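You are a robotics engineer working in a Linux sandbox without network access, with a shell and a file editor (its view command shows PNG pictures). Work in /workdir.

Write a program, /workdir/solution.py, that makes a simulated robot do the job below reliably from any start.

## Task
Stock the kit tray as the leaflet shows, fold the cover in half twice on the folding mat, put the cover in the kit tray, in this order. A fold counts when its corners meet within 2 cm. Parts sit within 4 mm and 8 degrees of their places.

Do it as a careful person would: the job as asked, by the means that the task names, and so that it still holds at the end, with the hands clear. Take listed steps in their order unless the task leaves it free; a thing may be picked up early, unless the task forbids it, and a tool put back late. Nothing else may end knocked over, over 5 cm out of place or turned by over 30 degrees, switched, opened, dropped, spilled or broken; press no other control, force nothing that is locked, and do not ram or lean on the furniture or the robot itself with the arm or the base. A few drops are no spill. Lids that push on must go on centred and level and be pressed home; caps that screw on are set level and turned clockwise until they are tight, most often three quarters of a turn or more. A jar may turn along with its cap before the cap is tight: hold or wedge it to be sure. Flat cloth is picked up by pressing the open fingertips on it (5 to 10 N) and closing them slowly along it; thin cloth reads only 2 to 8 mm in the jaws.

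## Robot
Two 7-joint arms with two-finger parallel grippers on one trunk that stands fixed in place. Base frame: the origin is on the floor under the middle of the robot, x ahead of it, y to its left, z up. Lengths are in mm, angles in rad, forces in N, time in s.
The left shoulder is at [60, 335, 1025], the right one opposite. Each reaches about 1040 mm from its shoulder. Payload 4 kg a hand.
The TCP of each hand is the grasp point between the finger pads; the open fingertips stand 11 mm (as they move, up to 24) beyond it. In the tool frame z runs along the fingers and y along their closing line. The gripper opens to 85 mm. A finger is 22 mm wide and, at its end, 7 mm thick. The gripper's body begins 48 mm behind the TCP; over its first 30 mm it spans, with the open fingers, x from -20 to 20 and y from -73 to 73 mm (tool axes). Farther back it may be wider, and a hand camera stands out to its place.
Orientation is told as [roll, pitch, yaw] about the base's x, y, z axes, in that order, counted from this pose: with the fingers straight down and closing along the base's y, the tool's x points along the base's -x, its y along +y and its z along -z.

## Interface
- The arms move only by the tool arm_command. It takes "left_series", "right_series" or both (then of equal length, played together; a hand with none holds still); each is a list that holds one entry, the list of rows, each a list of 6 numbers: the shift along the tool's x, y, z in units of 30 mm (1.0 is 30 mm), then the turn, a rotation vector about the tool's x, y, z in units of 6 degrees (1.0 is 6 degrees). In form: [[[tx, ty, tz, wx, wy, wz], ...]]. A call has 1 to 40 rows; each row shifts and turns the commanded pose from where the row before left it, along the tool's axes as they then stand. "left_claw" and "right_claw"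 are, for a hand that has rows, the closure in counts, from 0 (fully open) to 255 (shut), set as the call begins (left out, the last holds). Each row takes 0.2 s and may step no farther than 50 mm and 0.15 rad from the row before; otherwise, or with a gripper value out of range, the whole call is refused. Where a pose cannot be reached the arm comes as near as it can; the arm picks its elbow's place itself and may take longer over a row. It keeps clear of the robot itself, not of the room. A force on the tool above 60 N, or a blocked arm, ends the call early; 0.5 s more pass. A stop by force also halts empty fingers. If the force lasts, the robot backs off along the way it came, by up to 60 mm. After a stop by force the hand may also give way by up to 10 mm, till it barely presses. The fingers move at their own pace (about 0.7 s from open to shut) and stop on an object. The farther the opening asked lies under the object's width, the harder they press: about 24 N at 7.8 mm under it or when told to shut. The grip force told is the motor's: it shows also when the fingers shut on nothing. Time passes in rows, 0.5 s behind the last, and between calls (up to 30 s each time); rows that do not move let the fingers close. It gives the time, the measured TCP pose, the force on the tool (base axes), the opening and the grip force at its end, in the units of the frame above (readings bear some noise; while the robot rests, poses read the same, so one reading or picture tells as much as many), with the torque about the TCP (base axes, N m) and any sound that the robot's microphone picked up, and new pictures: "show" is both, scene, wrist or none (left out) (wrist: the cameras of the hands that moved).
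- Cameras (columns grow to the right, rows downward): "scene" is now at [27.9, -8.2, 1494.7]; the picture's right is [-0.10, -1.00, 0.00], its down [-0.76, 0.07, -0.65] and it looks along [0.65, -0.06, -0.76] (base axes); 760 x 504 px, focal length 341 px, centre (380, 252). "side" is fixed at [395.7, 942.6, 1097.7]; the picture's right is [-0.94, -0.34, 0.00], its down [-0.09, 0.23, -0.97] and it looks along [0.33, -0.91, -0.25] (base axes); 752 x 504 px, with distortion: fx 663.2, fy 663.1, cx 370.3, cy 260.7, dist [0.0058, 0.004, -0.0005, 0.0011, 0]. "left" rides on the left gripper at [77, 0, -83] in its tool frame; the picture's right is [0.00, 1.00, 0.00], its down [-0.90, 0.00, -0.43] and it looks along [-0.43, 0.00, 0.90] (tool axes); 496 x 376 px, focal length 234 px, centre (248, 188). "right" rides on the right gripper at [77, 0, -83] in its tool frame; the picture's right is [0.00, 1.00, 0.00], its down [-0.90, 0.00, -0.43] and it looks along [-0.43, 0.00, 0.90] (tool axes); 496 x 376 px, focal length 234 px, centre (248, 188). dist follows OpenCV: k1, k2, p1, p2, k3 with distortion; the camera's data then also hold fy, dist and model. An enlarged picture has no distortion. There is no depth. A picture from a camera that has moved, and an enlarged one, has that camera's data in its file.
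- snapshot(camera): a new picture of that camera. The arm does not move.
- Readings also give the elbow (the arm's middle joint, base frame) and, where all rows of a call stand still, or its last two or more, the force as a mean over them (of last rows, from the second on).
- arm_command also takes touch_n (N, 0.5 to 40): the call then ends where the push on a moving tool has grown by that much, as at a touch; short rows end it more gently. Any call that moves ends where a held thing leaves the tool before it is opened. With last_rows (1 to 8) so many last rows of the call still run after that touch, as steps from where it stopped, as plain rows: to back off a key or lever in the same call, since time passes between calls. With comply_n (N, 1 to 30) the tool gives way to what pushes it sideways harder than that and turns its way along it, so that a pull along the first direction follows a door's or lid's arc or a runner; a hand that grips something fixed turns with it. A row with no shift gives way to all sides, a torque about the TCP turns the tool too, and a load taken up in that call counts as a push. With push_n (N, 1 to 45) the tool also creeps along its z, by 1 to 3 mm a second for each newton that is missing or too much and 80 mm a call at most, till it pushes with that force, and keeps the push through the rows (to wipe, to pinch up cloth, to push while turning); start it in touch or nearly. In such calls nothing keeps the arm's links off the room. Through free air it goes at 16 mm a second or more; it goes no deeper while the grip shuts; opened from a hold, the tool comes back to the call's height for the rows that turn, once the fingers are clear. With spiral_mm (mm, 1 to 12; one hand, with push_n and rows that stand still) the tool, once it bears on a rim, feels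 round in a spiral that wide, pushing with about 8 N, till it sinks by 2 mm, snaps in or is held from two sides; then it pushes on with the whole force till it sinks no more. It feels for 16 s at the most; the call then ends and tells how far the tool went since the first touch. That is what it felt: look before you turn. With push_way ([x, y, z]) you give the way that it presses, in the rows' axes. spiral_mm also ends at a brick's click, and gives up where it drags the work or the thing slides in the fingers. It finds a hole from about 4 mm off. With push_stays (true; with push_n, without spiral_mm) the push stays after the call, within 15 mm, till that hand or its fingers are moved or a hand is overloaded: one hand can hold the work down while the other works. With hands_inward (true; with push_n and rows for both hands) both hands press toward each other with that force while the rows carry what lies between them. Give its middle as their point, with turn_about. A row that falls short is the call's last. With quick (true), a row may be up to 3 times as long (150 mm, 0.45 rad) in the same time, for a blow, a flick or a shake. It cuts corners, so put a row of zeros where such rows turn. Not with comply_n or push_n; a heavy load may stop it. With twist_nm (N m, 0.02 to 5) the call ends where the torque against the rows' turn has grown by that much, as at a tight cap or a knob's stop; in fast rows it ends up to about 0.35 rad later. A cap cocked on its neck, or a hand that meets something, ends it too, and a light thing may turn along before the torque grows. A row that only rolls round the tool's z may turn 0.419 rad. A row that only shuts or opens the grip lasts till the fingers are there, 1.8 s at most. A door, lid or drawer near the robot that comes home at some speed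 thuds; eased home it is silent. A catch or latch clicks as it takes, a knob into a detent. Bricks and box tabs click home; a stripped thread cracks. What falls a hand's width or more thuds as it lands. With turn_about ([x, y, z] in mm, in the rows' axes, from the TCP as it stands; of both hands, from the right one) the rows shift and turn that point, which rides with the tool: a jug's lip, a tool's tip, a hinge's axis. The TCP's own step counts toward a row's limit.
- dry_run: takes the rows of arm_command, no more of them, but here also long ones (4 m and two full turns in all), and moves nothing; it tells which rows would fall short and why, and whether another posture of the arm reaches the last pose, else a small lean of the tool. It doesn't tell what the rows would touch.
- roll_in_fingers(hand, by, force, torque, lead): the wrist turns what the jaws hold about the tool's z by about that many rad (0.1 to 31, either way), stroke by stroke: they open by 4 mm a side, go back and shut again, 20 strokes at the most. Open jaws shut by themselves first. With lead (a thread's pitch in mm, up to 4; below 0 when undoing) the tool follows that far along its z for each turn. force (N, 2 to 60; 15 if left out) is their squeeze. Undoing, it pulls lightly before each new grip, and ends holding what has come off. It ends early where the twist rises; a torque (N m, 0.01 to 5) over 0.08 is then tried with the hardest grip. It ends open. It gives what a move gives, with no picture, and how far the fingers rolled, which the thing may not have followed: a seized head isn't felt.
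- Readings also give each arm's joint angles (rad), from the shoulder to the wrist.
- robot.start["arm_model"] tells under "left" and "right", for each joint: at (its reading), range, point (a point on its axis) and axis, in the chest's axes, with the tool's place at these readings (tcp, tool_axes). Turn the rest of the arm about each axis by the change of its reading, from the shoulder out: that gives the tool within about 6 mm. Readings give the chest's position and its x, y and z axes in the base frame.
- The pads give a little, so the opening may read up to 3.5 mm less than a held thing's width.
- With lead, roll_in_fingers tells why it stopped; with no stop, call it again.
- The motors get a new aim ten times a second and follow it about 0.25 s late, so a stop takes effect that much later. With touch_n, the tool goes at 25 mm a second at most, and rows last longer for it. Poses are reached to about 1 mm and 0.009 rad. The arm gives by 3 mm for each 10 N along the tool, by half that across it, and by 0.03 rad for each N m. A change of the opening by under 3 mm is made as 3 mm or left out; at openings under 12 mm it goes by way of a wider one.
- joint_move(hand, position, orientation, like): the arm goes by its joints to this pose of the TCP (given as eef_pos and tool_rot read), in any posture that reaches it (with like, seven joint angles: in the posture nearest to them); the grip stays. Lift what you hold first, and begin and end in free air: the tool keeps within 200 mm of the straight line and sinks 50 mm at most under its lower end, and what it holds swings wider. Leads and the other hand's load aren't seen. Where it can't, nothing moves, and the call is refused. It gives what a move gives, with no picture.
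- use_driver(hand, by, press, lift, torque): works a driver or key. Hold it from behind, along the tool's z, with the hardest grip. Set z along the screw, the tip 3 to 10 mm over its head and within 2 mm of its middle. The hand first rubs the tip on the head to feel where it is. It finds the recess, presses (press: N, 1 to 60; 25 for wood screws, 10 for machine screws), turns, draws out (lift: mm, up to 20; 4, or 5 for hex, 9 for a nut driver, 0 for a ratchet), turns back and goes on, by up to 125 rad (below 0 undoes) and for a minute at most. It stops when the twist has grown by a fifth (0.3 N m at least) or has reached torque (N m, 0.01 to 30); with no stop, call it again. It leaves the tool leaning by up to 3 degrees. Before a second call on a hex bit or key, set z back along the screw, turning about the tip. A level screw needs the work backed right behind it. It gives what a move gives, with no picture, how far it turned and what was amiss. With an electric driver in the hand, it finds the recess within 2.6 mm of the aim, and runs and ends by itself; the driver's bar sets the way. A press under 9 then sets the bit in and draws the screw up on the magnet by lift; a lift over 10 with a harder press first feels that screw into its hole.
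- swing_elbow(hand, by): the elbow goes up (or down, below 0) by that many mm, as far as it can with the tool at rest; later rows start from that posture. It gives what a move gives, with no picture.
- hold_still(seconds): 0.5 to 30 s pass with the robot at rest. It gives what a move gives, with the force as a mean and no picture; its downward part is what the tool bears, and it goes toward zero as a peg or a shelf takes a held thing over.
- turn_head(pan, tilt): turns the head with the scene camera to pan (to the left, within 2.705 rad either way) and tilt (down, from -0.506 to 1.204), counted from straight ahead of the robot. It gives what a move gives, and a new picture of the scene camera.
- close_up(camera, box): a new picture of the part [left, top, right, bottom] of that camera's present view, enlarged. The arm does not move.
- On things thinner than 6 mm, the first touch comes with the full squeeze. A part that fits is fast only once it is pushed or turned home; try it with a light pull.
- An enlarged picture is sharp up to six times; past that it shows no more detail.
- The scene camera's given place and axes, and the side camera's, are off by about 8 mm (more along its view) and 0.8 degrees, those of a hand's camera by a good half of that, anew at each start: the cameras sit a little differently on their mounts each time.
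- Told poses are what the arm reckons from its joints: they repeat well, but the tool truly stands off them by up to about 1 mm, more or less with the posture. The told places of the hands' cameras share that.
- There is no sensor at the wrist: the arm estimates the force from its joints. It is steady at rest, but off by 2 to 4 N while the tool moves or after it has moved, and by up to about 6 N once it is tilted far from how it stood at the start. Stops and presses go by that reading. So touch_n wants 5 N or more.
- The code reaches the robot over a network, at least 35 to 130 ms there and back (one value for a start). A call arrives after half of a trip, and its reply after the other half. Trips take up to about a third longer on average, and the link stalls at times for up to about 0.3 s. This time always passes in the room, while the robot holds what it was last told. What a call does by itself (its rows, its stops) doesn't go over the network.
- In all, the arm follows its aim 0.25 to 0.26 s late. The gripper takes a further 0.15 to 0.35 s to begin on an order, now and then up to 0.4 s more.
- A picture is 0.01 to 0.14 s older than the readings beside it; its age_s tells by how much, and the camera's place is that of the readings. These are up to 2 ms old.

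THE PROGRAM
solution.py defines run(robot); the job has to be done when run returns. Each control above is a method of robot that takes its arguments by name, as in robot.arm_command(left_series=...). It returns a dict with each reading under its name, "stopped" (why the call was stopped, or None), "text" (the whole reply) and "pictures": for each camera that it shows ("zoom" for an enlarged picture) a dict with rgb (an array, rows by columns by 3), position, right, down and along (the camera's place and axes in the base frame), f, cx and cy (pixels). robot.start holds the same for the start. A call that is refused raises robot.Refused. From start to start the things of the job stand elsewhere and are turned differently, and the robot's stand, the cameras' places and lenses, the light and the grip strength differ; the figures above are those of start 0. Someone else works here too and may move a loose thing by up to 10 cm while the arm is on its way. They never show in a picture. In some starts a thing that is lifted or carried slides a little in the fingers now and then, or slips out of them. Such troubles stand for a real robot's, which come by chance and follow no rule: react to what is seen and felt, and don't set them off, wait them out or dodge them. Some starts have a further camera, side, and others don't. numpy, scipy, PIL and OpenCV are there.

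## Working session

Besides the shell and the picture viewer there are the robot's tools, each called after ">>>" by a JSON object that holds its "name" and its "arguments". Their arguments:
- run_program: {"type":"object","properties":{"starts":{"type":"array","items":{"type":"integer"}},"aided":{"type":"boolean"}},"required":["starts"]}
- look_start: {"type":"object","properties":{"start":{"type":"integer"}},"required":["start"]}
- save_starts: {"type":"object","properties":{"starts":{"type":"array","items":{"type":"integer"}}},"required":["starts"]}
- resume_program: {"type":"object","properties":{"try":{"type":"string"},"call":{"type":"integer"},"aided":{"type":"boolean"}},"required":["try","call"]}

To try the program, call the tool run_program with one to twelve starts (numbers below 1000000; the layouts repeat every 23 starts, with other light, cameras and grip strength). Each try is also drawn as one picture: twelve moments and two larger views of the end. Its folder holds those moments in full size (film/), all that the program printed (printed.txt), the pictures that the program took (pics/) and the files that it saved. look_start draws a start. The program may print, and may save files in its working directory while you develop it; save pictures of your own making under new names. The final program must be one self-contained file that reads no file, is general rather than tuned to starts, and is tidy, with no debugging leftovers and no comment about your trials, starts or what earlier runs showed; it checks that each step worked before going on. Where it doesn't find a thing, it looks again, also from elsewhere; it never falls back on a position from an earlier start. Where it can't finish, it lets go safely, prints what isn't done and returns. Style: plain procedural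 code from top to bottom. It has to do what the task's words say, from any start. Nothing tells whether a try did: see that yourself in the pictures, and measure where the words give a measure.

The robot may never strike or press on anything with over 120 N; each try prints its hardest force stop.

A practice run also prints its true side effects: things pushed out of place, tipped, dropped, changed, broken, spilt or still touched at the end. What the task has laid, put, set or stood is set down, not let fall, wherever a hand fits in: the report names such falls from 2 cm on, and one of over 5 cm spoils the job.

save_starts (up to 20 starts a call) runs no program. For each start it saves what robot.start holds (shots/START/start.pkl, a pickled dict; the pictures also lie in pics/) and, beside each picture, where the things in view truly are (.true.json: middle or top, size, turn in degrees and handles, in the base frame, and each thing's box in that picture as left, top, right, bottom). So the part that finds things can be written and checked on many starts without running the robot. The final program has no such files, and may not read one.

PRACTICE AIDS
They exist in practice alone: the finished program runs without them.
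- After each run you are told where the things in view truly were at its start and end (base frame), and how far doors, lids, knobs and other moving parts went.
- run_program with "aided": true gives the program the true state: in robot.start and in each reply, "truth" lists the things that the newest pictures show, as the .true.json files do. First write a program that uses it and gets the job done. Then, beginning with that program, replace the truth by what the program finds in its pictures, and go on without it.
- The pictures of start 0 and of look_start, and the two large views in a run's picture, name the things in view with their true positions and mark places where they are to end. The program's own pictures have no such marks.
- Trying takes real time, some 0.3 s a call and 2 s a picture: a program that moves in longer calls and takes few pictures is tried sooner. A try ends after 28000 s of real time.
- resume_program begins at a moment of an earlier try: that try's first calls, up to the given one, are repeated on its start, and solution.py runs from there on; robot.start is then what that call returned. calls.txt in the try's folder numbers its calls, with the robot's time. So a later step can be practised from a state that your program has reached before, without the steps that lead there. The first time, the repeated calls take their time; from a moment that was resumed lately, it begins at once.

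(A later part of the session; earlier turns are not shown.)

```bash
cd /workdir; cat dev/cloth.py; cat dev/xc.py dev/x15.py
```

```text
def mat_top():
    return room["table"] + MAT_TOP


def is_cover(rgb):
    return (tint(rgb, 0, 2) > 0.2) & (tint(rgb, 1, 2) > 0.14) & (abs(tint(rgb, 0, 1) - 0.13) < 0.15)


def cover_outline(picture, low, high):
    """The cover's outline on the mat's level, anticlockwise with a point every 2 mm, or None."""
    grid = lattice(low, high, 1.0)
    yellow = np.uint8(is_cover(cv2.blur(plan_view(picture, grid, mat_top() + 1.5), (3, 3))))
    contours = cv2.findContours(cv2.morphologyEx(yellow, cv2.MORPH_OPEN, np.ones((3, 3))), cv2.RETR_EXTERNAL, cv2.CHAIN_APPROX_NONE)[0]
    contour = max(contours, key=cv2.contourArea, default=None)
    if contour is None or cv2.contourArea(contour) < 1500:
        return None
    points = grid[contour[:, 0, 1], contour[:, 0, 0]]
    points = sum(np.roll(points, shift, axis=0) for shift in range(-2, 3)) / 5
    points = points[::1 if cv2.contourArea(np.float32(points), oriented=True) > 0 else -1]
    run = np.r_[0, np.cumsum(np.linalg.norm(np.diff(points, axis=0), axis=1))]
    return np.column_stack([np.interp(np.arange(0, run[-1], 2.0), run, values) for values in points.T])


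def area(outline):
    return cv2.contourArea(np.float32(outline))


def cross(a, b):
    return a[..., 0] * b[..., 1] - a[..., 1] * b[..., 0]


def tips_of(outline):
    """The outline's pointed places: where they are, their two legs, and how far they are from a crisp right angle."""
    angles, tips = 0, []
    for span in (20, 10):
        back, ahead = np.roll(outline, span, axis=0) - outline, np.roll(outline, -span, axis=0) - outline
        angles = angles + np.arctan2(cross(ahead, back), (ahead * back).sum(1)) % (2 * np.pi) / 2
    for index in np.flatnonzero((angles < 2.45) & (angles == minimum_filter1d(angles, 25, mode="wrap"))):
        legs, middles, bend = [], [], 0.0
        for side in (-1, 1):
            points = outline[(index + side * np.arange(4, 26)) % len(outline)]
            way, across = np.linalg.svd(points - points.mean(0))[2]
            legs.append(way * np.sign(way @ (points[-1] - points[0])))
            middles.append(points.mean(0))
            bend += np.std(points @ across)
        apex = middles[0] + legs[0] * cross(middles[1] - middles[0], legs[1]) / (cross(legs[0], legs[1]) + 1e-9)
        blunt = norm(apex - outline[index])
        flaw = bend / 3 + max(blunt - 2, 0) / 8 + abs(np.arccos(legs[0] @ legs[1]) - np.pi / 2) / 0.5
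        tips.append(dict(place=apex if blunt < 5 else outline[index], legs=legs, flaw=min(flaw, 3),
                         outward=-unit(unit(back[index]) + unit(ahead[index]))))
    return tips


def view_cover(robot):
    """The cover's outline as the scene camera shows it, looking wider if it is not wholly on the mat."""
    for spare in (40, 250):
        low, high = room["mat"][:2] - MAT_SIZE / 2 - spare, room["mat"][:2] + MAT_SIZE / 2 + spare + 30
        picture = zoom_on(robot, "scene", room["scene"], at_level([low, high, (low[0], high[1]), (high[0], low[1])], mat_top()))
        outline = cover_outline(picture, low, high)
        if outline is not None and (spare > 40 or (outline.min(0) > low + 3).all() and (outline.max(0) < high - 4).all()):
            return outline
    raise RuntimeError("the cover was not found")


def see_cover(robot):
    move(robot, {hand: parked(hand) for hand in HANDS}, grip={hand: EDGE_PINCH[0] for hand in HANDS})
    return view_cover(robot)


def corners_of(outline):
    """Near right, far right, far left and near left corner of the four straight sides that fit the outline best."""
    centre, _, degrees = cv2.minAreaRect(np.float32(outline))
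    local = base_to_local(np.r_[centre, wrap(np.radians(degrees), np.pi / 2)], outline)
    ends, lines = [np.argmax(local @ way) for way in ((-1, -1), (1, -1), (1, 1), (-1, 1))], []
    for first, last in zip(ends, np.roll(ends, -1)):
        points = outline[(first + np.int32(np.linspace(0.12, 0.88, 40) * ((last - first) % len(outline)))) % len(outline)]
        lines.append(cv2.fitLine(np.float32(points), cv2.DIST_L1, 0, 0.01, 0.01).reshape(2, 2))
    return np.array([point + way * cross(other - point, along) / (cross(way, along) + 1e-9)
                     for (way, point), (along, other) in zip(lines, np.roll(lines, 1, axis=0))], float)


def sides_of(corners):
    """Lengths of the right, far, left and near side."""
    return np.linalg.norm(np.roll(corners, -1, axis=0) - corners, axis=1)


def raggedness(outline, corners):
    """How far the outline strays from the four-sided figure at most."""
    strays = [abs(cv2.pointPolygonTest(np.float32(corners), point.tolist(), True)) for point in outline[::2]]
    return max(max(strays), np.linalg.norm(corners[:, None] - outline, axis=-1).min(1).max() * 0.7)


def plan_pinch(hand, place, outward, closing=None, kind=EDGE_PINCH):
    """The best way to pinch a tip or an edge, with the jaws closing as nearly as may be along the given bearing."""
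    jaws, inset = kind
    plan = dict(place=place, outward=outward, jaws=jaws, cost=np.inf, pose=None)
    closing = bearing(outward) if closing is None else closing
    for change in sorted(0.2 * np.arange(-8, 9), key=abs):
        way, off = closing + change, wrap(closing + change - bearing(outward))
        if abs(off) > 1.25 or abs(change) > plan["cost"]:
            continue
        across = heading(way + np.pi / 2)
        spot = place - inset * heading(way) + 14 * np.clip(off / 0.7, -1, 1) * across
        pose = reaching(hand, at_level(spot, mat_top() + 80), yaw_for(hand, way), across, most=0.8, tip=tip_length(jaws))
        if pose is not None and abs(change) + 1.5 * norm(pose[4:]) < plan["cost"]:
            lean = norm(pose[4:])
            plan.update(cost=abs(change) + 1.5 * lean, pose=shifted(pose, *unit(pose[4:]) * min(30 * lean, 6), 11 * np.sin(lean) - 80))
    if outside(room["mat"], MAT_SIZE, place) > 0 and place[0] < room["mat"][0] - MAT_SIZE[0] / 2:
        plan["cost"] += 3
    return plan


def arms_gap(plans):
    """The least distance between the two hands and forearms, with the elbows up."""
    lines = []
    for hand, plan in plans.items():
        wrist = plan["pose"][:3] - WRIST_TO_TCP * axes(plan["pose"])[:, 2]
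        lines.append(np.linspace([plan["pose"][:3], wrist - FOREARM * forearm_way(hand, wrist)], wrist, 8).reshape(-1, 3))
    return np.linalg.norm(lines[0][:, None] - lines[1], axis=-1).min()


def edge_near(picture, place, outward):
    """The cover's outermost point near the place, or None if the cover does not end there."""
    grid = lattice(place - 42, place + 42.5, 1.0)
    yellow = cv2.morphologyEx(np.uint8(is_cover(plan_view(picture, grid, mat_top() + 2))), cv2.MORPH_OPEN, np.ones((3, 3)))
    points = grid[(yellow > 0) & (np.linalg.norm(grid - place, axis=-1) < 42)] - place
    if len(points) < 50:
        return None
    best = points[np.argmax(points @ outward - 0.3 * abs(cross(points, outward)))]
    return place + best if norm(best) < 36 else None


def grips_cloth(hand):
    return 0.7 < opening(hand) < 20


def pinch_once(robot, hand, plan, attempt):
    found = edge_near(snap(robot, hand), plan["place"], plan["outward"])
    LOG('edge', hand, plan["place"], found)
    if found is None:
        return None
    pose = shifted(plan["pose"], *(found - plan["place"] - 7 * attempt * plan["outward"]))
    if not move(robot, {hand: [shifted(pose, z=30), shifted(pose, z=4 + plan["jaws"] / 20)]}):
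        return None
    press = dict(push_n=float(8 + attempt + np.clip(now[hand + "_force"][2], -2, 4)), push_way=(axes(pose).T @ -UP).tolist())
    stay(robot, [hand], 7, **press)
    stay(robot, [hand], 4, grip={hand: 0}, **press)
    SHOW(robot, hand)
    return opening(hand) > 1.2


def pinch(robot, plans):
    """Look at each spot from close by, press the open fingertips on it and close them. True if each hand holds."""
    if any(plan["pose"] is None for plan in plans.values()):
        return False
    if not move(robot, {hand: shifted(plan["pose"], z=90) for hand, plan in plans.items()}, rest=2,
                grip={hand: plan["jaws"] for hand, plan in plans.items()}):
        return False
    for hand, plan in plans.items():
        for attempt in range(3):
            holds = pinch_once(robot, hand, plan, attempt)
            if holds:
                break
            if holds is None or attempt == 2:
                return False
            move(robot, {hand: shifted(here(hand), z=6)}, rest=2, grip={hand: plan["jaws"]})
            move(robot, {hand: shifted(plan["pose"], z=90)}, rest=2)
    return True


def held_at(hand, place, height, yaw):
    """The pose that holds the pinched cloth this high over the mat."""
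    return reaching(hand, at_level(place, mat_top() + height), yaw, tip=tip_length(0))


def pinch_point(hand):
    place, tool = measured(hand)
    return place + tip_length(0) * tool[:, 2]


def carry_cloth(robot, routes, **options):
    """Move the pinches along (x, y, height, yaw) routes; True if that worked and the cloth is still held."""
    goals = {hand: [held_at(hand, point[:2], *point[2:]) for point in route] for hand, route in routes.items()}
    if any(pose is None for poses in goals.values() for pose in poses):
        LOG('no reach', routes)
        return False
    return move(robot, goals, **options) and all(grips_cloth(hand) for hand in routes)


def lay_down(robot, places, stroke, height):
    """Lower the pinches to their places, let go, and stroke the ends that were held flat."""
    def skimming(hand, place):
        pose = held_at(hand, place, 15, here(hand)[3])
        return shifted(pose, z=mat_top() + height - hand_points(pose, 24)[:, 2].min())

    if not (move(robot, {hand: skimming(hand, place) for hand, place in places.items()}, step=10) and all(map(grips_cloth, places))):
        return False
    LOG('laid', [pinch_point(hand) for hand in places])
    stay(robot, places, 3, grip={hand: 24 for hand in places})
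    SHOW(robot, *places)
    move(robot, {hand: skimming(hand, place + stroke) for hand, place in places.items()}, step=10)
    SHOW(robot, *places)
    move(robot, {hand: held_at(hand, place + stroke, 90, here(hand)[3]) for hand, place in places.items()})
    return True


def give_up_hold(robot):
    """Bring down whatever the hands still hold of the cover, over the mat, and let go."""
    holding = list(filter(grips_cloth, HANDS))
    for hand in sorted(HANDS, key=lambda name: (name in holding, name == "left")):
        point, yaw = pinch_point(hand), here(hand)[3]
        if holding and hand == holding[0] and (point[2] > mat_top() + 80 or outside(room["mat"], MAT_SIZE, point) > 40):
            x, y = room["mat"][:2] - vec(50, 30)
            carry_cloth(robot, {hand: [(*point[:2], 350, yaw), (x, y - 60, 480, yaw), (x, y - 60, 400, yaw), (x, y + 60, 30, yaw)]})
        stay(robot, [hand], 3, grip={hand: EDGE_PINCH[0]})
        carry_cloth(robot, {hand: [(*pinch_point(hand)[:2], max(120, pinch_point(hand)[2] - mat_top()), yaw)]})
        move(robot, {hand: parked(hand)})


def trail_out(robot, outline):
    """Hang the cover from the left hand and trail it over the mat; its last tip is a corner, which the right hand takes."""
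    middle = outline.mean(0)
    tips = tips_of(outline) + [dict(place=point, outward=unit(point - middle), flaw=4) for point in outline[::40]]
    plans = [plan_pinch("left", tip["place"], tip["outward"]) for tip in tips]
    costs = [plan["cost"] + tip["flaw"] + 1.5 * max(tip["outward"] @ unit(middle), 0) * (tip["flaw"] > 1) for plan, tip in zip(plans, tips)]
    if not pinch(robot, {"left": plans[np.argmin(costs + 1.5 * CHANCE.random(len(costs)))]}):
        return False
    x, y = room["mat"][0] - 60, min(room["mat"][1] - 220, 10)
    if not carry_cloth(robot, {"left": [(*pinch_point("left")[:2], 150, here("left")[3]), (x, y + 40, 560, np.pi)]}, rest=4):
        return False
    route = [(x, y + dy, height, np.pi) for dy, height in ((-10, 520), (130, 400), (340, 200), (500, 70))]
    if not carry_cloth(robot, {"left": route}, step=35):
        return False
    outline, held = view_cover(robot), pinch_point("left")[:2]
    end = outline[np.argmax(np.linalg.norm(outline - held, axis=1))]
    tips = [tip for tip in tips_of(outline) if norm(tip["place"] - held) > norm(end - held) - 20]
    tip = min(tips, key=lambda tip: tip["flaw"], default=dict(place=end, outward=unit(end - held)))
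    return pinch(robot, {"right": plan_pinch("right", tip["place"], tip["outward"])})


def take_edge(robot, outline, last):
    """Pinch the two tips that look most like the ends of one edge, but not the two that were held last."""
    tips, options = tips_of(outline), []
    for first in tips:
        for second in tips:
            line = second["place"] - first["place"]
            fit = (abs(norm(line) - COVER_SIZE + 6) / 20 + (1.2, 0)).min()
            known = [any(norm(tip["place"] - point) < 60 for point in last) for tip in (first, second)]
            if fit < 3.5 and line[1] < 100 and not all(known):
                flaws = [tip["flaw"] + min(3 * min(norm(leg - way) for leg in tip["legs"]), 2)
                         for tip, way in ((first, unit(line)), (second, -unit(line)))]
                options.append((fit + sum(min(flaw, 1.5) if was else flaw for flaw, was in zip(flaws, known)), first, second))
    best = 7.5, None
    for cost, first, second in sorted(options, key=lambda option: option[0])[:6]:
        plans, across = {}, bearing(second["place"] - first["place"]) + np.pi / 2
        for hand, tip in zip(HANDS, (first, second)):
            off = np.clip(wrap(across - bearing(tip["outward"]), np.pi), -0.9, 0.9)
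            plans[hand] = plan_pinch(hand, tip["place"], tip["outward"], bearing(tip["outward"]) + off)
            cost += plans[hand]["cost"] / 2
        if cost < best[0] and arms_gap(plans) > 150:
            best = cost, plans
    LOG('tips', [(np.int32(t["place"]).tolist(), round(float(t["flaw"]), 1)) for t in tips], 'best', round(best[0], 1), [p["place"] for p in (best[1] or {}).values()])
    return best[1] is not None and pinch(robot, best[1])


def lay_out(robot, square):
    """Draw the cover taut between the hands and drag it up over the table's near edge onto the mat."""
    points = {hand: pinch_point(hand)[:2] for hand in HANDS}
    line = points["left"] - points["right"]
    yaws = {hand: here(hand)[3] + wrap(np.pi / 2 - bearing(line)) for hand in HANDS}
    yaws = {hand: yaw + square * wrap(np.pi / 2 - yaw, np.pi) for hand, yaw in yaws.items()}
    yaws = {hand: home_yaw(hand) + np.clip(yaw - home_yaw(hand), -2.2, 2.2) for hand, yaw in yaws.items()}
    near, middle = room["mat"][0] - MAT_SIZE[0] / 2, room["mat"][1] - 30

    def abreast(width, *points):
        return {hand: [(near + x, middle + side * width / 2, height, yaws[hand]) for x, height in points]
                for hand, side in zip(HANDS, (1, -1))}

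    routes = {hand: [(*points[hand] - side * 10 * unit(line), 110, here(hand)[3])] + route
              for (hand, route), side in zip(abreast(max(norm(line) - 25, 200), (60, 420)).items(), (1, -1))}
< truncated lines 283-287 >
...th', width)
    if not all(map(grips_cloth, HANDS)):
        return None
    far, middle = (390, middle - 35) if 280 < width < 335 else (338, middle if width < 430 else middle + 25)
    carry_cloth(robot, abreast(width, (60, 420), (-110, 420), (-110, 110), (far - 130, 60), (far - 25, 28)), step=35)
    places = {hand: vec(*route[0][:2]) for hand, route in abreast(width, (far, 0)).items()}
    return list(places.values()) if all(map(grips_cloth, HANDS)) and lay_down(robot, places, vec(STROKE, 0), 5) else None


def lies_flat(outline):
    corners = corners_of(outline)
    sides = sides_of(corners).reshape(2, 2)
    excess = sides - (COVER_SIZE if sides[0, 0] < sides[0, 1] else COVER_SIZE[::-1])
    LOG('quad', corners.astype(int).tolist(), sides.ravel(), 'ragged %.1f' % raggedness(outline, corners))
    return (raggedness(outline, corners) < 16 and -12 < excess.min() and excess.max() < 28
            and outside(room["mat"], MAT_SIZE, corners[[0, 3]]).max() < 6 and abs(bearing(corners[1] - corners[0])) < 0.2)


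def spread_cover(robot):
    """Open the cover until it lies flat on the mat, square to the robot; gives its corners."""
    last, streak = None, 0
    for attempt in range(ROUNDS):
        TAG('spread', attempt)
        outline = see_cover(robot)
        if lies_flat(outline):
            return corners_of(outline)
        if area(outline) > 0.35 * COVER_SIZE.prod() and streak < 5 and take_edge(robot, outline, last or []):
            last, streak = lay_out(robot, True), streak + 1
        elif not any(map(grips_cloth, HANDS)) and trail_out(robot, outline):
            last, streak = lay_out(robot, False), 0
        else:
            last = None
        if last is None:
            give_up_hold(robot)
    raise RuntimeError("the cover could not be spread out")


def fold_over(robot, plans, shifts, stroke, height):
    """Pinch the cover and carry each pinch over in an arc, by its shift."""
    if not pinch(robot, plans):
        return False
    starts = {hand: pinch_point(hand)[:2] for hand in plans}
    arc = [(0.04, 0.1), (0.25, 0.3), (0.5, 0.42), (0.75, 0.3), (0.93, 0.11)]
    routes = {hand: [(*starts[hand] + shift * part, norm(shift) * rise, here(hand)[3]) for part, rise in arc]
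              for hand, shift in shifts.items()}
    if not carry_cloth(robot, routes, step=25):
        return False
    SHOW(robot, *plans)
    return lay_down(robot, {hand: starts[hand] + shifts[hand] for hand in plans}, stroke * unit(sum(shifts.values())), height)


def first_fold(robot, corners):
    """Both hands lay the near corners on the far ones."""
    sides, plans, shifts = sides_of(corners), {}, {}
    depth = COVER_SIZE[int(sides[0] > sides[1])]
    for hand, near, far, other in (("left", *corners[[3, 2, 0]]), ("right", *corners[[0, 1, 3]])):
        plans[hand] = plan_pinch(hand, near, -unit(unit(far - near) + unit(other - near)), bearing(near - far))
        shifts[hand] = unit(far - near) * (min(norm(far - near), depth) - 50)
    return fold_over(robot, plans, shifts, STROKE, 7)


def second_fold(robot, corners):
    """The left hand lays the left end on the right one."""
    right, left = corners[[0, 3]] * (1 - FOLD2[2]) + corners[[1, 2]] * FOLD2[2]
    plan = plan_pinch("left", left, unit(left - right), kind=FOLD2[:2])
    reach = FOLD2[1] + FOLD2[0] / 2 - 4
    return fold_over(robot, {"left": plan}, {"left": unit(right - left) * (norm(right - left) - FOLD2[1] - FOLD2[0] / 2 - reach)}, reach + 13, 10)


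def stow_cover(robot, corners):
    """The right hand takes all layers at the open end and trails the cover into the tray's large bay."""
    right, left = corners[:2].mean(0), corners[2:].mean(0)
    if not pinch(robot, {"right": plan_pinch("right", right, unit(right - left), kind=STOW)}):
        return False
    start, yaw, reach = pinch_point("right")[:2], here("right")[3], STOW[1] + STOW[0] / 2 - 4
    length = norm(right - left) - reach
    if not carry_cloth(robot, {"right": [(*start, 40, yaw), (*start + unit(left - right) * length * 0.6, length, yaw),
                                         (*start + unit(left - right) * length * 0.6, length + 70, yaw)]}, step=25):
        return False
    SHOW(robot, "scene")
    yaw += wrap(room["tray"][2] + np.pi / 2 - bearing(left - right))
    end = reach - norm(right - left) / 2
    route = [(*local_to_base(room["tray"], (40, end + dy)), height, yaw) for dy, height in
             ((length + 10, length + 70), (length + 10, length + 15), (length - 20, length - 12), (25, 45))]
    if not carry_cloth(robot, {"right": route}, step=22):
        return False
    return lay_down(robot, {"right": local_to_base(room["tray"], (40, end))}, -(reach + 5) * heading(room["tray"][2] + np.pi / 2), 13)

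STROKE = 36
def C(robot, tag, *cams):
    for c in cams:
        if c == 'z':
            zoom_on(robot, 'scene', room['scene'], at_level([room['mat'][:2] + d for d in ((-220, -260), (-220, 260), (220, 260), (220, -260))], 742))
        else: SHOW(robot, c)
    if not cams: zoom_on(robot, 'scene', room['scene'], at_level([room['mat'][:2] + d for d in ((-300, -330), (-300, 260), (220, 260), (220, -330))], 742))
    o = np.array(cover()['own_corners'])
    D = np.linalg.norm(o[:, None] - o, axis=-1)[np.triu_indices(4, 1)]
    LOG('C', tag, round(opening('left'), 1), round(opening('right'), 1), o.astype(int).tolist(), np.sort(D).astype(int).tolist())

def sweep(robot, hand, place, outward, bite, push=9, gap=6, tilt=0.05, steps=4, yaw=None, film=False):
    jaws = bite + gap
    pose = plan_pinch(hand, place, outward, kind=(jaws, bite - jaws / 2))['pose'].copy()
    if yaw is not None: pose[3] = yaw + wrap(pose[3] - yaw, np.pi)
    tip = pose[:3] + tip_length(jaws) * axes(pose)[:, 2]
    pose[4:] -= tilt * outward
    pose[:3] = tip - tip_length(jaws) * axes(pose)[:, 2] + UP * tilt * jaws / 2
    move(robot, {hand: [shifted(pose, z=90), shifted(pose, z=30), shifted(pose, z=5 + jaws / 20)]}, grip={hand: jaws})
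    press = dict(push_n=float(push + np.clip(now[hand + "_force"][2], -2, 4)), push_way=(axes(pose).T @ -UP).tolist())
    stay(robot, [hand], 7, **press)
    if film: robot.close_up(camera=hand, box=[168, 160, 328, 280])
    for k in range(1, steps + 1):
        row = np.r_[axes(pose).T @ np.r_[-outward * jaws / 2 / steps, 0] / 30, 0, 0, 0].tolist()
        note(robot.arm_command(**{hand + '_series': [[row, [0.0] * 6]], hand + '_claw': counts(jaws * (1 - k / steps))}, **press))
        if now[hand + '_force'][2] < press['push_n'] - 3: stay(robot, [hand], 6, **press)
        if film: robot.close_up(camera=hand, box=[168, 160, 328, 280])
    stay(robot, [hand], 2, **press)

def pinch_pose(hand, spot, closing, jaws):
    pose = reaching(hand, at_level(spot, mat_top() + 80), yaw_for(hand, closing), heading(closing + np.pi / 2), most=0.8, tip=tip_length(jaws))
    lean = norm(pose[4:])
    return shifted(pose, *unit(pose[4:]) * min(30 * lean, 6), 11 * np.sin(lean) - 80)

def tip_pose(point, yaw, lean):
    pose = np.r_[point, yaw, lean]
    pose[:3] -= tip_length(0) * axes(pose)[:, 2]
    return pose

def lip_pose(point, lean, jaws, yaw=-np.pi / 2):
    """lower finger's pad edge at the point"""
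    pose = np.r_[point, yaw, lean, 0]
    pose[:3] += -tip_length(jaws) * axes(pose)[:, 2] + jaws / 2 * vec(np.cos(lean), 0, np.sin(lean))
    return pose

STROKE = 36
def C(robot, tag, *cams):
    for c in cams:
        if c == 'z':
            zoom_on(robot, 'scene', room['scene'], at_level([room['mat'][:2] + d for d in ((-220, -260), (-220, 260), (220, 260), (220, -260))], 742))
        else: SHOW(robot, c)
    if not cams: zoom_on(robot, 'scene', room['scene'], at_level([room['mat'][:2] + d for d in ((-300, -330), (-300, 260), (220, 260), (220, -330))], 742))
    o = np.array(cover()['own_corners'])
    D = np.linalg.norm(o[:, None] - o, axis=-1)[np.triu_indices(4, 1)]
    LOG('C', tag, round(opening('left'), 1), round(opening('right'), 1), o.astype(int).tolist(), np.sort(D).astype(int).tolist())

def sweep(robot, hand, place, outward, bite, push=9, gap=6, tilt=0.05, steps=4, yaw=None, film=False):
    jaws = bite + gap
    pose = plan_pinch(hand, place, outward, kind=(jaws, bite - jaws / 2))['pose'].copy()
    if yaw is not None: pose[3] = yaw + wrap(pose[3] - yaw, np.pi)
    tip = pose[:3] + tip_length(jaws) * axes(pose)[:, 2]
    pose[4:] -= tilt * outward
    pose[:3] = tip - tip_length(jaws) * axes(pose)[:, 2] + UP * tilt * jaws / 2
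    move(robot, {hand: [shifted(pose, z=90), shifted(pose, z=30), shifted(pose, z=5 + jaws / 20)]}, grip={hand: jaws})
    press = dict(push_n=float(push + np.clip(now[hand + "_force"][2], -2, 4)), push_way=(axes(pose).T @ -UP).tolist())
    stay(robot, [hand], 7, **press)
    if film: robot.close_up(camera=hand, box=[168, 160, 328, 280])
    for k in range(1, steps + 1):
        row = np.r_[axes(pose).T @ np.r_[-outward * jaws / 2 / steps, 0] / 30, 0, 0, 0].tolist()
        note(robot.arm_command(**{hand + '_series': [[row, [0.0] * 6]], hand + '_claw': counts(jaws * (1 - k / steps))}, **press))
        if now[hand + '_force'][2] < press['push_n'] - 3: stay(robot, [hand], 6, **press)
        if film: robot.close_up(camera=hand, box=[168, 160, 328, 280])
    stay(robot, [hand], 2, **press)

def pinch_pose(hand, spot, closing, jaws):
    pose = reaching(hand, at_level(spot, mat_top() + 80), yaw_for(hand, closing), heading(closing + np.pi / 2), most=0.8, tip=tip_length(jaws))
    lean = norm(pose[4:])
    return shifted(pose, *unit(pose[4:]) * min(30 * lean, 6), 11 * np.sin(lean) - 80)

def tip_pose(point, yaw, lean):
    pose = np.r_[point, yaw, lean]
    pose[:3] -= tip_length(0) * axes(pose)[:, 2]
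    return pose

def lip_pose(point, lean, jaws, yaw=-np.pi / 2):
    """lower finger's pad edge at the point"""
    pose = np.r_[point, yaw, lean, 0]
    pose[:3] += -tip_length(jaws) * axes(pose)[:, 2] + jaws / 2 * vec(np.cos(lean), 0, np.sin(lean))
    return pose

def second(robot):
    c = corners_of(view_cover(robot)); C(robot, 'strip'); lean = 1.2; jaws = 56; OFF = 0
    along = unit(c[2:].mean(0) - c[:2].mean(0)); depth = vec(along[1], -along[0])
    y = c[[0, 3], 1].mean() + OFF; far_mid = c[[1, 2]].mean(0)
    move(robot, {'right': [lip_pose(vec(430, y - 150, 860), lean, jaws), lip_pose(vec(440, y, 760), lean, jaws), lip_pose(vec(450, y, 714), lean, jaws)]}, grip={'right': jaws}, rest=2)
    move(robot, {'right': lip_pose(vec(478, y, 714), lean, jaws)}, step=15)
    move(robot, {'right': lip_pose(vec(500, y, 714), lean, jaws)}, step=3, touch_n=5)
    p = here('right'); lip = p[:3] + tip_length(jaws) * axes(p)[:, 2] - jaws / 2 * vec(np.cos(lean), 0, np.sin(lean)); LOG('C', lip)
    x = lip[0] - 2
    move(robot, {'right': [lip_pose(vec(x, y, 714), lean, jaws), lip_pose(vec(x, y, 738), lean, jaws)]}, step=8)
    move(robot, {'right': [lip_pose(vec(x, y, 749), lean, jaws), lip_pose(vec(x + 5, y, 751), lean, jaws)]}, step=8); C(robot, 'lifted', 'right')
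    for w in (40, 26, 13, 0):
        move(robot, {'right': lip_pose(vec(x + 5, y, 751), lean, w)}, grip={'right': w}, rest=1)
    stay(robot, ['right'], 2); C(robot, 'shut', 'right')
    R = pinch_point('right'); ry = here('right')[3]; jaws = 36
    pose = pinch_pose('left', far_mid - 26 * depth + 6 * along, bearing(along), jaws)
    move(robot, {'left': [shifted(pose, y=100, z=160), shifted(pose, z=40), shifted(pose, z=8)]}, grip={'left': jaws})
    press = dict(push_n=float(8 + np.clip(now["left_force"][2], -2, 4)), push_way=(axes(pose).T @ -UP).tolist())
    stay(robot, ['left'], 7, **press)
    stay(robot, ['left'], 4, grip={'left': 0}, **press); C(robot, 'pinched')
    L = pinch_point('left'); ly = here('left')[3]; LOG('C', L, R)
    m = room['mat'][1]
    def pair(*points):
        return {'left': [held_at('left', vec(x + (L - R)[0] / 2, y), z, ly) for x, y, z, a, roll in points],
                'right': [tip_pose(vec(x - (L - R)[0] / 2, y, mat_top() + z + 8), ry - roll, vec(a, 0)) for x, y, z, a, roll in points]}
    x0 = (L + R)[0] / 2
    move(robot, pair((x0, y, 20, 1.2, 0), (x0 + 30, y, 120, 1.2, 0)), step=20); C(robot, 'half')
    move(robot, pair((x0 + 60, y, 215, 1.2, 0), (700, m + 60, 225, 1.1, 0)), step=20, rest=3); C(robot, 'up', 'z')
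    move(robot, pair((700, m + 45, 200, 1.1, 0), (700, m - 70, 110, 1.0, 0.6)), step=15); C(robot, 'trail', 'z')
    move(robot, pair((700, m - 160, 40, 0.9, 1.2), (700, m - 190, 18, 0.9, 1.5), (700, m - 225, 12, 0.9, 1.57)), step=15); C(robot, 'laid', 'z', 'right')
    stay(robot, ['right'], 3, grip={'right': 14})
    p = here('right'); move(robot, {'right': [shifted(p, x=-30, z=15), shifted(p, x=-60, z=80)]}, step=12); C(robot, 'out', 'right')
    stay(robot, ['left'], 3, grip={'left': 30})
    move(robot, {'left': shifted(here('left'), z=100)}); C(robot, 'free', 'left')
    LOG('C', corners_of(see_cover(robot)).astype(int).tolist())

def run(robot):
    robot = resumed(robot); jaws = 36
    c = corners_of(view_cover(robot)); C(robot, 'flat')
    across = unit(c[2:].mean(0) - c[:2].mean(0)); depth = bearing(c[1:3].mean(0) - c[[0, 3]].mean(0))
    spots = dict(left=c[2:].mean(0) - 22 * across, right=c[:2].mean(0) + 22 * across)
    poses = {h: pinch_pose(h, spots[h], depth, jaws) for h in HANDS}
    move(robot, {h: shifted(poses[h], z=160) for h in HANDS}, rest=2, grip={h: jaws for h in HANDS})
    for h in HANDS:
        pic = snap(robot, h); side = 1 if h == 'left' else -1
        frame = np.r_[spots[h], depth]
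        grid = lattice((-230, -12), (230.1, 12.1), 0.5)
        yellow = is_cover(plan_view(pic, local_to_base(frame, grid + (0, -side * 14)), mat_top() + 2)).mean(1) > 0.5
        ends = grid[yellow, 0, 0][[0, -1]]
        LOG('C', h, spots[h], ends)
        poses[h][:2] += heading(depth) * ends.mean()
    move(robot, {h: [shifted(poses[h], z=30), shifted(poses[h], z=6)] for h in HANDS})
    for h in HANDS:
        press = dict(push_n=float(8 + np.clip(now[h + "_force"][2], -2, 4)), push_way=(axes(poses[h]).T @ -UP).tolist())
        stay(robot, [h], 7, **press)
        stay(robot, [h], 4, grip={h: 0}, **press); C(robot, 'pinched')
    P = {h: pinch_point(h)[:2] for h in HANDS}; Y = {h: here(h)[3] for h in HANDS}
    LOG('C', P)
    near = room['mat'][0] - 210; width = norm(P['left'] - P['right']); middle = room['mat'][1]
    def abreast(*points):
        return {h: [(near + x, middle + side * width / 2, z, Y[h] - depth) for x, z in points] for h, side in zip(HANDS, (1, -1))}
    carry_cloth(robot, {h: [(*P[h], 100, Y[h])] for h in HANDS}, step=20)
    carry_cloth(robot, {h: [(*P[h], 210, Y[h])] for h in HANDS}, step=20)
    carry_cloth(robot, abreast((-70, 210), (-70, 110)), step=25)
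    carry_cloth(robot, abreast((20, 60), (105, 24), (126, 12)), step=20); C(robot, 'laid')
    stay(robot, HANDS, 3, grip={h: 30 for h in HANDS})
    carry_cloth(robot, abreast((126, 100))); C(robot, 'free')
    LOG('C', corners_of(see_cover(robot)).astype(int).tolist())
    second(robot)
```

```bash
cd /workdir; sed -n 1,200p dev/x16.py | sed -n '46,200p'; cat dev/mkr.py dev/dbg.py dev/exp5.py dev/exp4.py dev/mk.sh dev/sl.sh dev/t_pick.py; sed -n 280,290p dev/cloth.py
```

```text
def second(robot):
    c = corners_of(view_cover(robot)); C(robot, 'strip'); lean = 1.2; jaws = 56; OFF = 0
    along = unit(c[2:].mean(0) - c[:2].mean(0)); depth = vec(along[1], -along[0])
    y = c[[0, 3], 1].mean() + OFF; far_mid = c[[1, 2]].mean(0)
    move(robot, {'right': [lip_pose(vec(430, y - 150, 860), lean, jaws), lip_pose(vec(440, y, 760), lean, jaws), lip_pose(vec(450, y, 714), lean, jaws)]}, grip={'right': jaws}, rest=2)
    move(robot, {'right': lip_pose(vec(478, y, 714), lean, jaws)}, step=15)
    move(robot, {'right': lip_pose(vec(500, y, 714), lean, jaws)}, step=3, touch_n=5)
    p = here('right'); lip = p[:3] + tip_length(jaws) * axes(p)[:, 2] - jaws / 2 * vec(np.cos(lean), 0, np.sin(lean)); LOG('C', lip)
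    x = lip[0] - 2
    move(robot, {'right': [lip_pose(vec(x, y, 714), lean, jaws), lip_pose(vec(x, y, 738), lean, jaws)]}, step=8)
    move(robot, {'right': [lip_pose(vec(x, y, 749), lean, jaws), lip_pose(vec(x + 5, y, 751), lean, jaws)]}, step=8); C(robot, 'lifted', 'right')
    for w in (40, 26, 13, 0):
        move(robot, {'right': lip_pose(vec(x + 5, y, 751), lean, w)}, grip={'right': w}, rest=1)
    stay(robot, ['right'], 2); C(robot, 'shut', 'right')
    R = pinch_point('right'); ry = here('right')[3]; jaws = 36
    pose = pinch_pose('left', far_mid - 26 * depth, bearing(along), jaws)
    move(robot, {'left': [shifted(pose, y=100, z=160), shifted(pose, z=40), shifted(pose, z=8)]}, grip={'left': jaws})
    press = dict(push_n=float(8 + np.clip(now["left_force"][2], -2, 4)), push_way=(axes(pose).T @ -UP).tolist())
    stay(robot, ['left'], 7, **press)
    stay(robot, ['left'], 4, grip={'left': 0}, **press); C(robot, 'pinched')
    L = pinch_point('left'); ly = here('left')[3]; LOG('C', L, R)
    m = room['mat'][1]
    half = (L - R)[0] / 2
    def pair(*points):
        return {'left': [held_at('left', vec(x, y) + half * heading(a), z, ly + a) for x, y, z, a, roll in points],
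                'right': [tip_pose(at_level(vec(x, y) - half * heading(a), mat_top() + z + 8), ry + a - roll, 1.25 * heading(a)) for x, y, z, a, roll in points]}
    x0 = (L + R)[0] / 2; q = np.pi / 2; y0 = min(m + 90, 290); E = R[0]
    move(robot, pair((x0, y, 20, 0, 0), (x0 + 30, y, 120, 0, 0), (x0 + 40, y, 220, 0, 0)), step=20); C(robot, 'up')
    move(robot, pair((x0 + 20, y0, 220, q / 3, 0), (x0 - 30, y0, 220, 2 * q / 3, 0), (E - 55, y0, 220, q, 0), (E - 55, y0, 70, q, 0)), step=25); C(robot, 'front')
    move(robot, pair((E + 20, y0, 35, q, 0.8), (E + 80, y0, 16, q, q), (E + 130, y0, 14, q, q)), step=15); C(robot, 'edge')
    move(robot, pair((E + 205, y0, 14, q, q)), step=15); C(robot, 'on')
    r = 110
    move(robot, pair(*[(E + 205 + r * np.sin(t), y0 - r + r * np.cos(t), 14, q - t, q) for t in np.linspace(0, q, 7)[1:]]), step=15); C(robot, 'turned')
    move(robot, pair((E + 205 + r, m - 220, 14, 0, q)), step=15); C(robot, 'laid', 'z', 'right')
    stay(robot, ['right'], 3, grip={'right': 14})
    p = here('right'); move(robot, {'right': [shifted(p, x=-30, z=10), shifted(p, x=-60, z=80)]}, step=12); C(robot, 'out', 'right')
    stay(robot, ['left'], 3, grip={'left': 30})
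    move(robot, {'left': shifted(here('left'), z=100)}); C(robot, 'free', 'left')
    LOG('C', corners_of(see_cover(robot)).astype(int).tolist())

def run(robot):
    second(resumed(robot))
# usage: mkr.py RUN expfile  -> solution.py for resume_program, with the room of that run
import sys,pickle,re,subprocess,numpy as np
run,exp=sys.argv[1:3]
line=[l for l in open('/workdir/runs/%s/log.txt'%run) if l.startswith('ROOM')][0][5:]
am=pickle.load(open('/workdir/shots/0/start.pkl','rb'))['arm_model']
def plain(v):
    if isinstance(v,dict): return {k:plain(x) for k,x in v.items()}
    return np.asarray(v).tolist()
src=''.join(open('/workdir/dev/'+f).read() for f in 'head.py motion.py dbg.py vision.py survey.py stock.py cloth.py'.split())
src+='''

def resumed(robot):
    array = np.array
    robot = Spy(robot); note(robot.start)
    room.update(%s); room['arm_model'] = %r
    LOG('ROOM', {k: v for k, v in room.items() if k not in ('arm_model', 'scene')})
    stay(robot, HANDS, 1)
    room['scene'] = snap(robot, 'scene')
    return robot
'''%(line.strip(),plain(am))
src+=open('/workdir/dev/'+exp).read()
open('/workdir/solution.py','w').write(src); compile(src,'s','exec')


import time as _time, pickle as _pickle, json as _json
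np.set_printoptions(precision=2, suppress=True, linewidth=220)
_D = {'n': 0, 'truth': {}}
def LOG(*a):
    with open('log.txt', 'a') as f: print(*a, file=f)
def cover():
    return _D['truth'].get('cover')
class Spy:
    def __init__(s, robot):
        s._r = robot; s.start = robot.start; s.Refused = robot.Refused
        for t in robot.start.get('truth') or []: _D['truth'][t['name']] = t
    def __getattr__(s, name):
        def call(**kw):
            _D['n'] += 1
            r = getattr(s._r, name)(**kw)
            hs = [h for h in ('left', 'right') if h + '_series' in kw or kw.get('hand') == h]
            o = {k: (round(v, 2) if isinstance(v, float) else v) for k, v in kw.items() if not k.endswith('_series') and k != 'push_way'}
            n = [len(kw[k][0]) for k in kw if k.endswith('_series')][:1]
            (hs or name == 'close_up') and LOG('#%d' % _D['n'], r.get('t', ''), name[:5], *n, *['%s=%s' % a for a in o.items()], *['|%s %s r%s F%s w%s e%d' % (h[0], r[h + '_eef_pos'], np.round(r[h + '_tool_rot'], 2).tolist(), r[h + '_force'], r[h + '_gripper_width'], r[h + '_elbow'][1]) for h in hs if h + '_eef_pos' in r])
            if hs:
                for l in r['text'].split('\n'):
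                    if not l.startswith(('t:', 'left_', 'right_', 'chest', 'head', 'left joints', 'right joints')): LOG('   !', l)
            for t in r.get('truth') or []: _D['truth'][t['name']] = t
            _D['all'] = r.get('truth')
            if room.get('held') and r.get('truth'):
                pl, fr = measured('right')
                for t in r['truth']:
                    if t['name'].endswith(room['held']['kind']) and norm(np.array(t['centre']) - pl) < 70: LOG('      inhand', fr.T @ (np.array(t['centre']) - pl), t['centre'], 'tilt', t.get('tilt'))
            c = cover()
            if c and c['own_corners'] != _D.get('lastc'):
                _D['lastc'] = c['own_corners']
                LOG('      cover', np.array(c['own_corners']).astype(int).tolist(), c['lies_open'], c['top_z'])
            if r.get('pictures'):
                with open('calls.jsonl', 'a') as f:
                    print(_json.dumps({'n': _D['n'], 'cams': list(r['pictures']), 'truth': r.get('truth'), 'tag': _D.get('tag'), 'now': {k: v for k, v in {**now, **r}.items() if k.startswith(('left_', 'right_'))}}), file=f)
            return r
        return call
def TAG(*a):
    _D['tag'] = ' '.join(map(str, a)); LOG('==', *a)
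def SHOW(robot, *hands):
    for h in hands: robot.snapshot(camera=h)


ROUNDS, STROKE, FOLD2, STOW = 6, 36, None, None
def run(robot):
    global FOLD2, STOW
    robot = Spy(robot); begin(robot)
    k = int(abs(now['left_eef_pos'][1] * 10 + now['right_eef_pos'][2] * 10))
    FOLD2 = [(36, 9, 0.6), (32, 21, 0.6)][k % 2]; STOW = [(44, 28), (60, 36)][k // 2 % 2]
    try:
        survey(robot)
        LOG('ROOM', {k: v for k, v in room.items() if k not in ('arm_model', 'scene')})
        LOG('MODE', FOLD2, STOW)
        room["scene"] = developed("scene", face_head(robot, room["mat"][:2] - vec(0, 30)))
        corners = spread_cover(robot)
        for name, step in (('fold 1', first_fold), ('fold 2', second_fold), ('stow', stow_cover)):
            TAG(name)
            if not step(robot, corners):
                print(name, 'failed'); give_up_hold(robot); break
            if name == 'stow':
                move(robot, {'right': parked('right')})
                zoom_on(robot, 'scene', room['scene'], at_level(local_to_base(room['tray'], lattice((-170, -170), (171, 171), 340).reshape(-1, 2)), 760))
                break
            outline = see_cover(robot); lies_flat(outline); corners = corners_of(outline)
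    except RuntimeError as e:
        print('not done', e)


def run(robot):
    robot = Spy(robot); begin(robot)
    try:
        survey(robot)
        LOG('ROOM', {k: v for k, v in room.items() if k not in ('arm_model', 'scene')})
        stock_tray(robot)
    except RuntimeError as e:
        print('not done', e)
        for k in range(2): snap(robot, 'scene')
#!/bin/bash
cd /workdir; cat "$@" > solution.py; python3 -m py_compile solution.py; date
#!/bin/bash
sed -E 's/ arm_c//; s/, /,/g; s/-?0\.0,/0,/g; s/\.0([],])/\1/g; s/ e-?[0-9]+//g; s/  +/ /g; s/(left|right)_claw/c/g' /workdir/runs/$1/log.txt | grep -v -e close -e ^ROOM | cut -c1-${W:-130}
# usage: t_pick.py cols scale run:n:cam ...
from data import *
F=[];L=[];cache={}
for a in sys.argv[3:]:
    r,ns,cam=a.split(':')
    if r not in cache: cache[r]={c['n']:(c,p) for c,p in calls('/workdir/runs/'+r)}
    lo,hi=(map(int,ns.split('-')) if '-' in ns else (int(ns),int(ns)))
    for n in range(lo,hi+1):
        if n in cache[r]:
            c,p=cache[r][n]
            for k in p:
                if k[0] in cam: F.append(dict.__getitem__(p,k)); L.append('%s #%d %s %s'%(r[9:],n,k[0],c['tag']))
F=[cv2.imread(f) for f in F]; F=[cv2.resize(f,(500,int(500*f.shape[0]/f.shape[1])),interpolation=cv2.INTER_AREA) for f in F]
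print(len(F)); sheet(F,'/tmp/a.png',int(sys.argv[1]),float(sys.argv[2]),labels=L)

    routes = {hand: [(*points[hand] - side * 10 * unit(line), 110, here(hand)[3])] + route
              for (hand, route), side in zip(abreast(max(norm(line) - 25, 200), (60, 420)).items(), (1, -1))}
    if not carry_cloth(robot, routes, rest=2):
        return None
    carry_cloth(robot, abreast(535, (60, 420)), step=3, touch_n=5)
    width = norm(pinch_point("left") - pinch_point("right")) - 12
    LOG('width', width)
    if not all(map(grips_cloth, HANDS)):
        return None
    far, middle = (390, middle - 35) if 280 < width < 335 else (338, middle if width < 430 else middle + 25)
```

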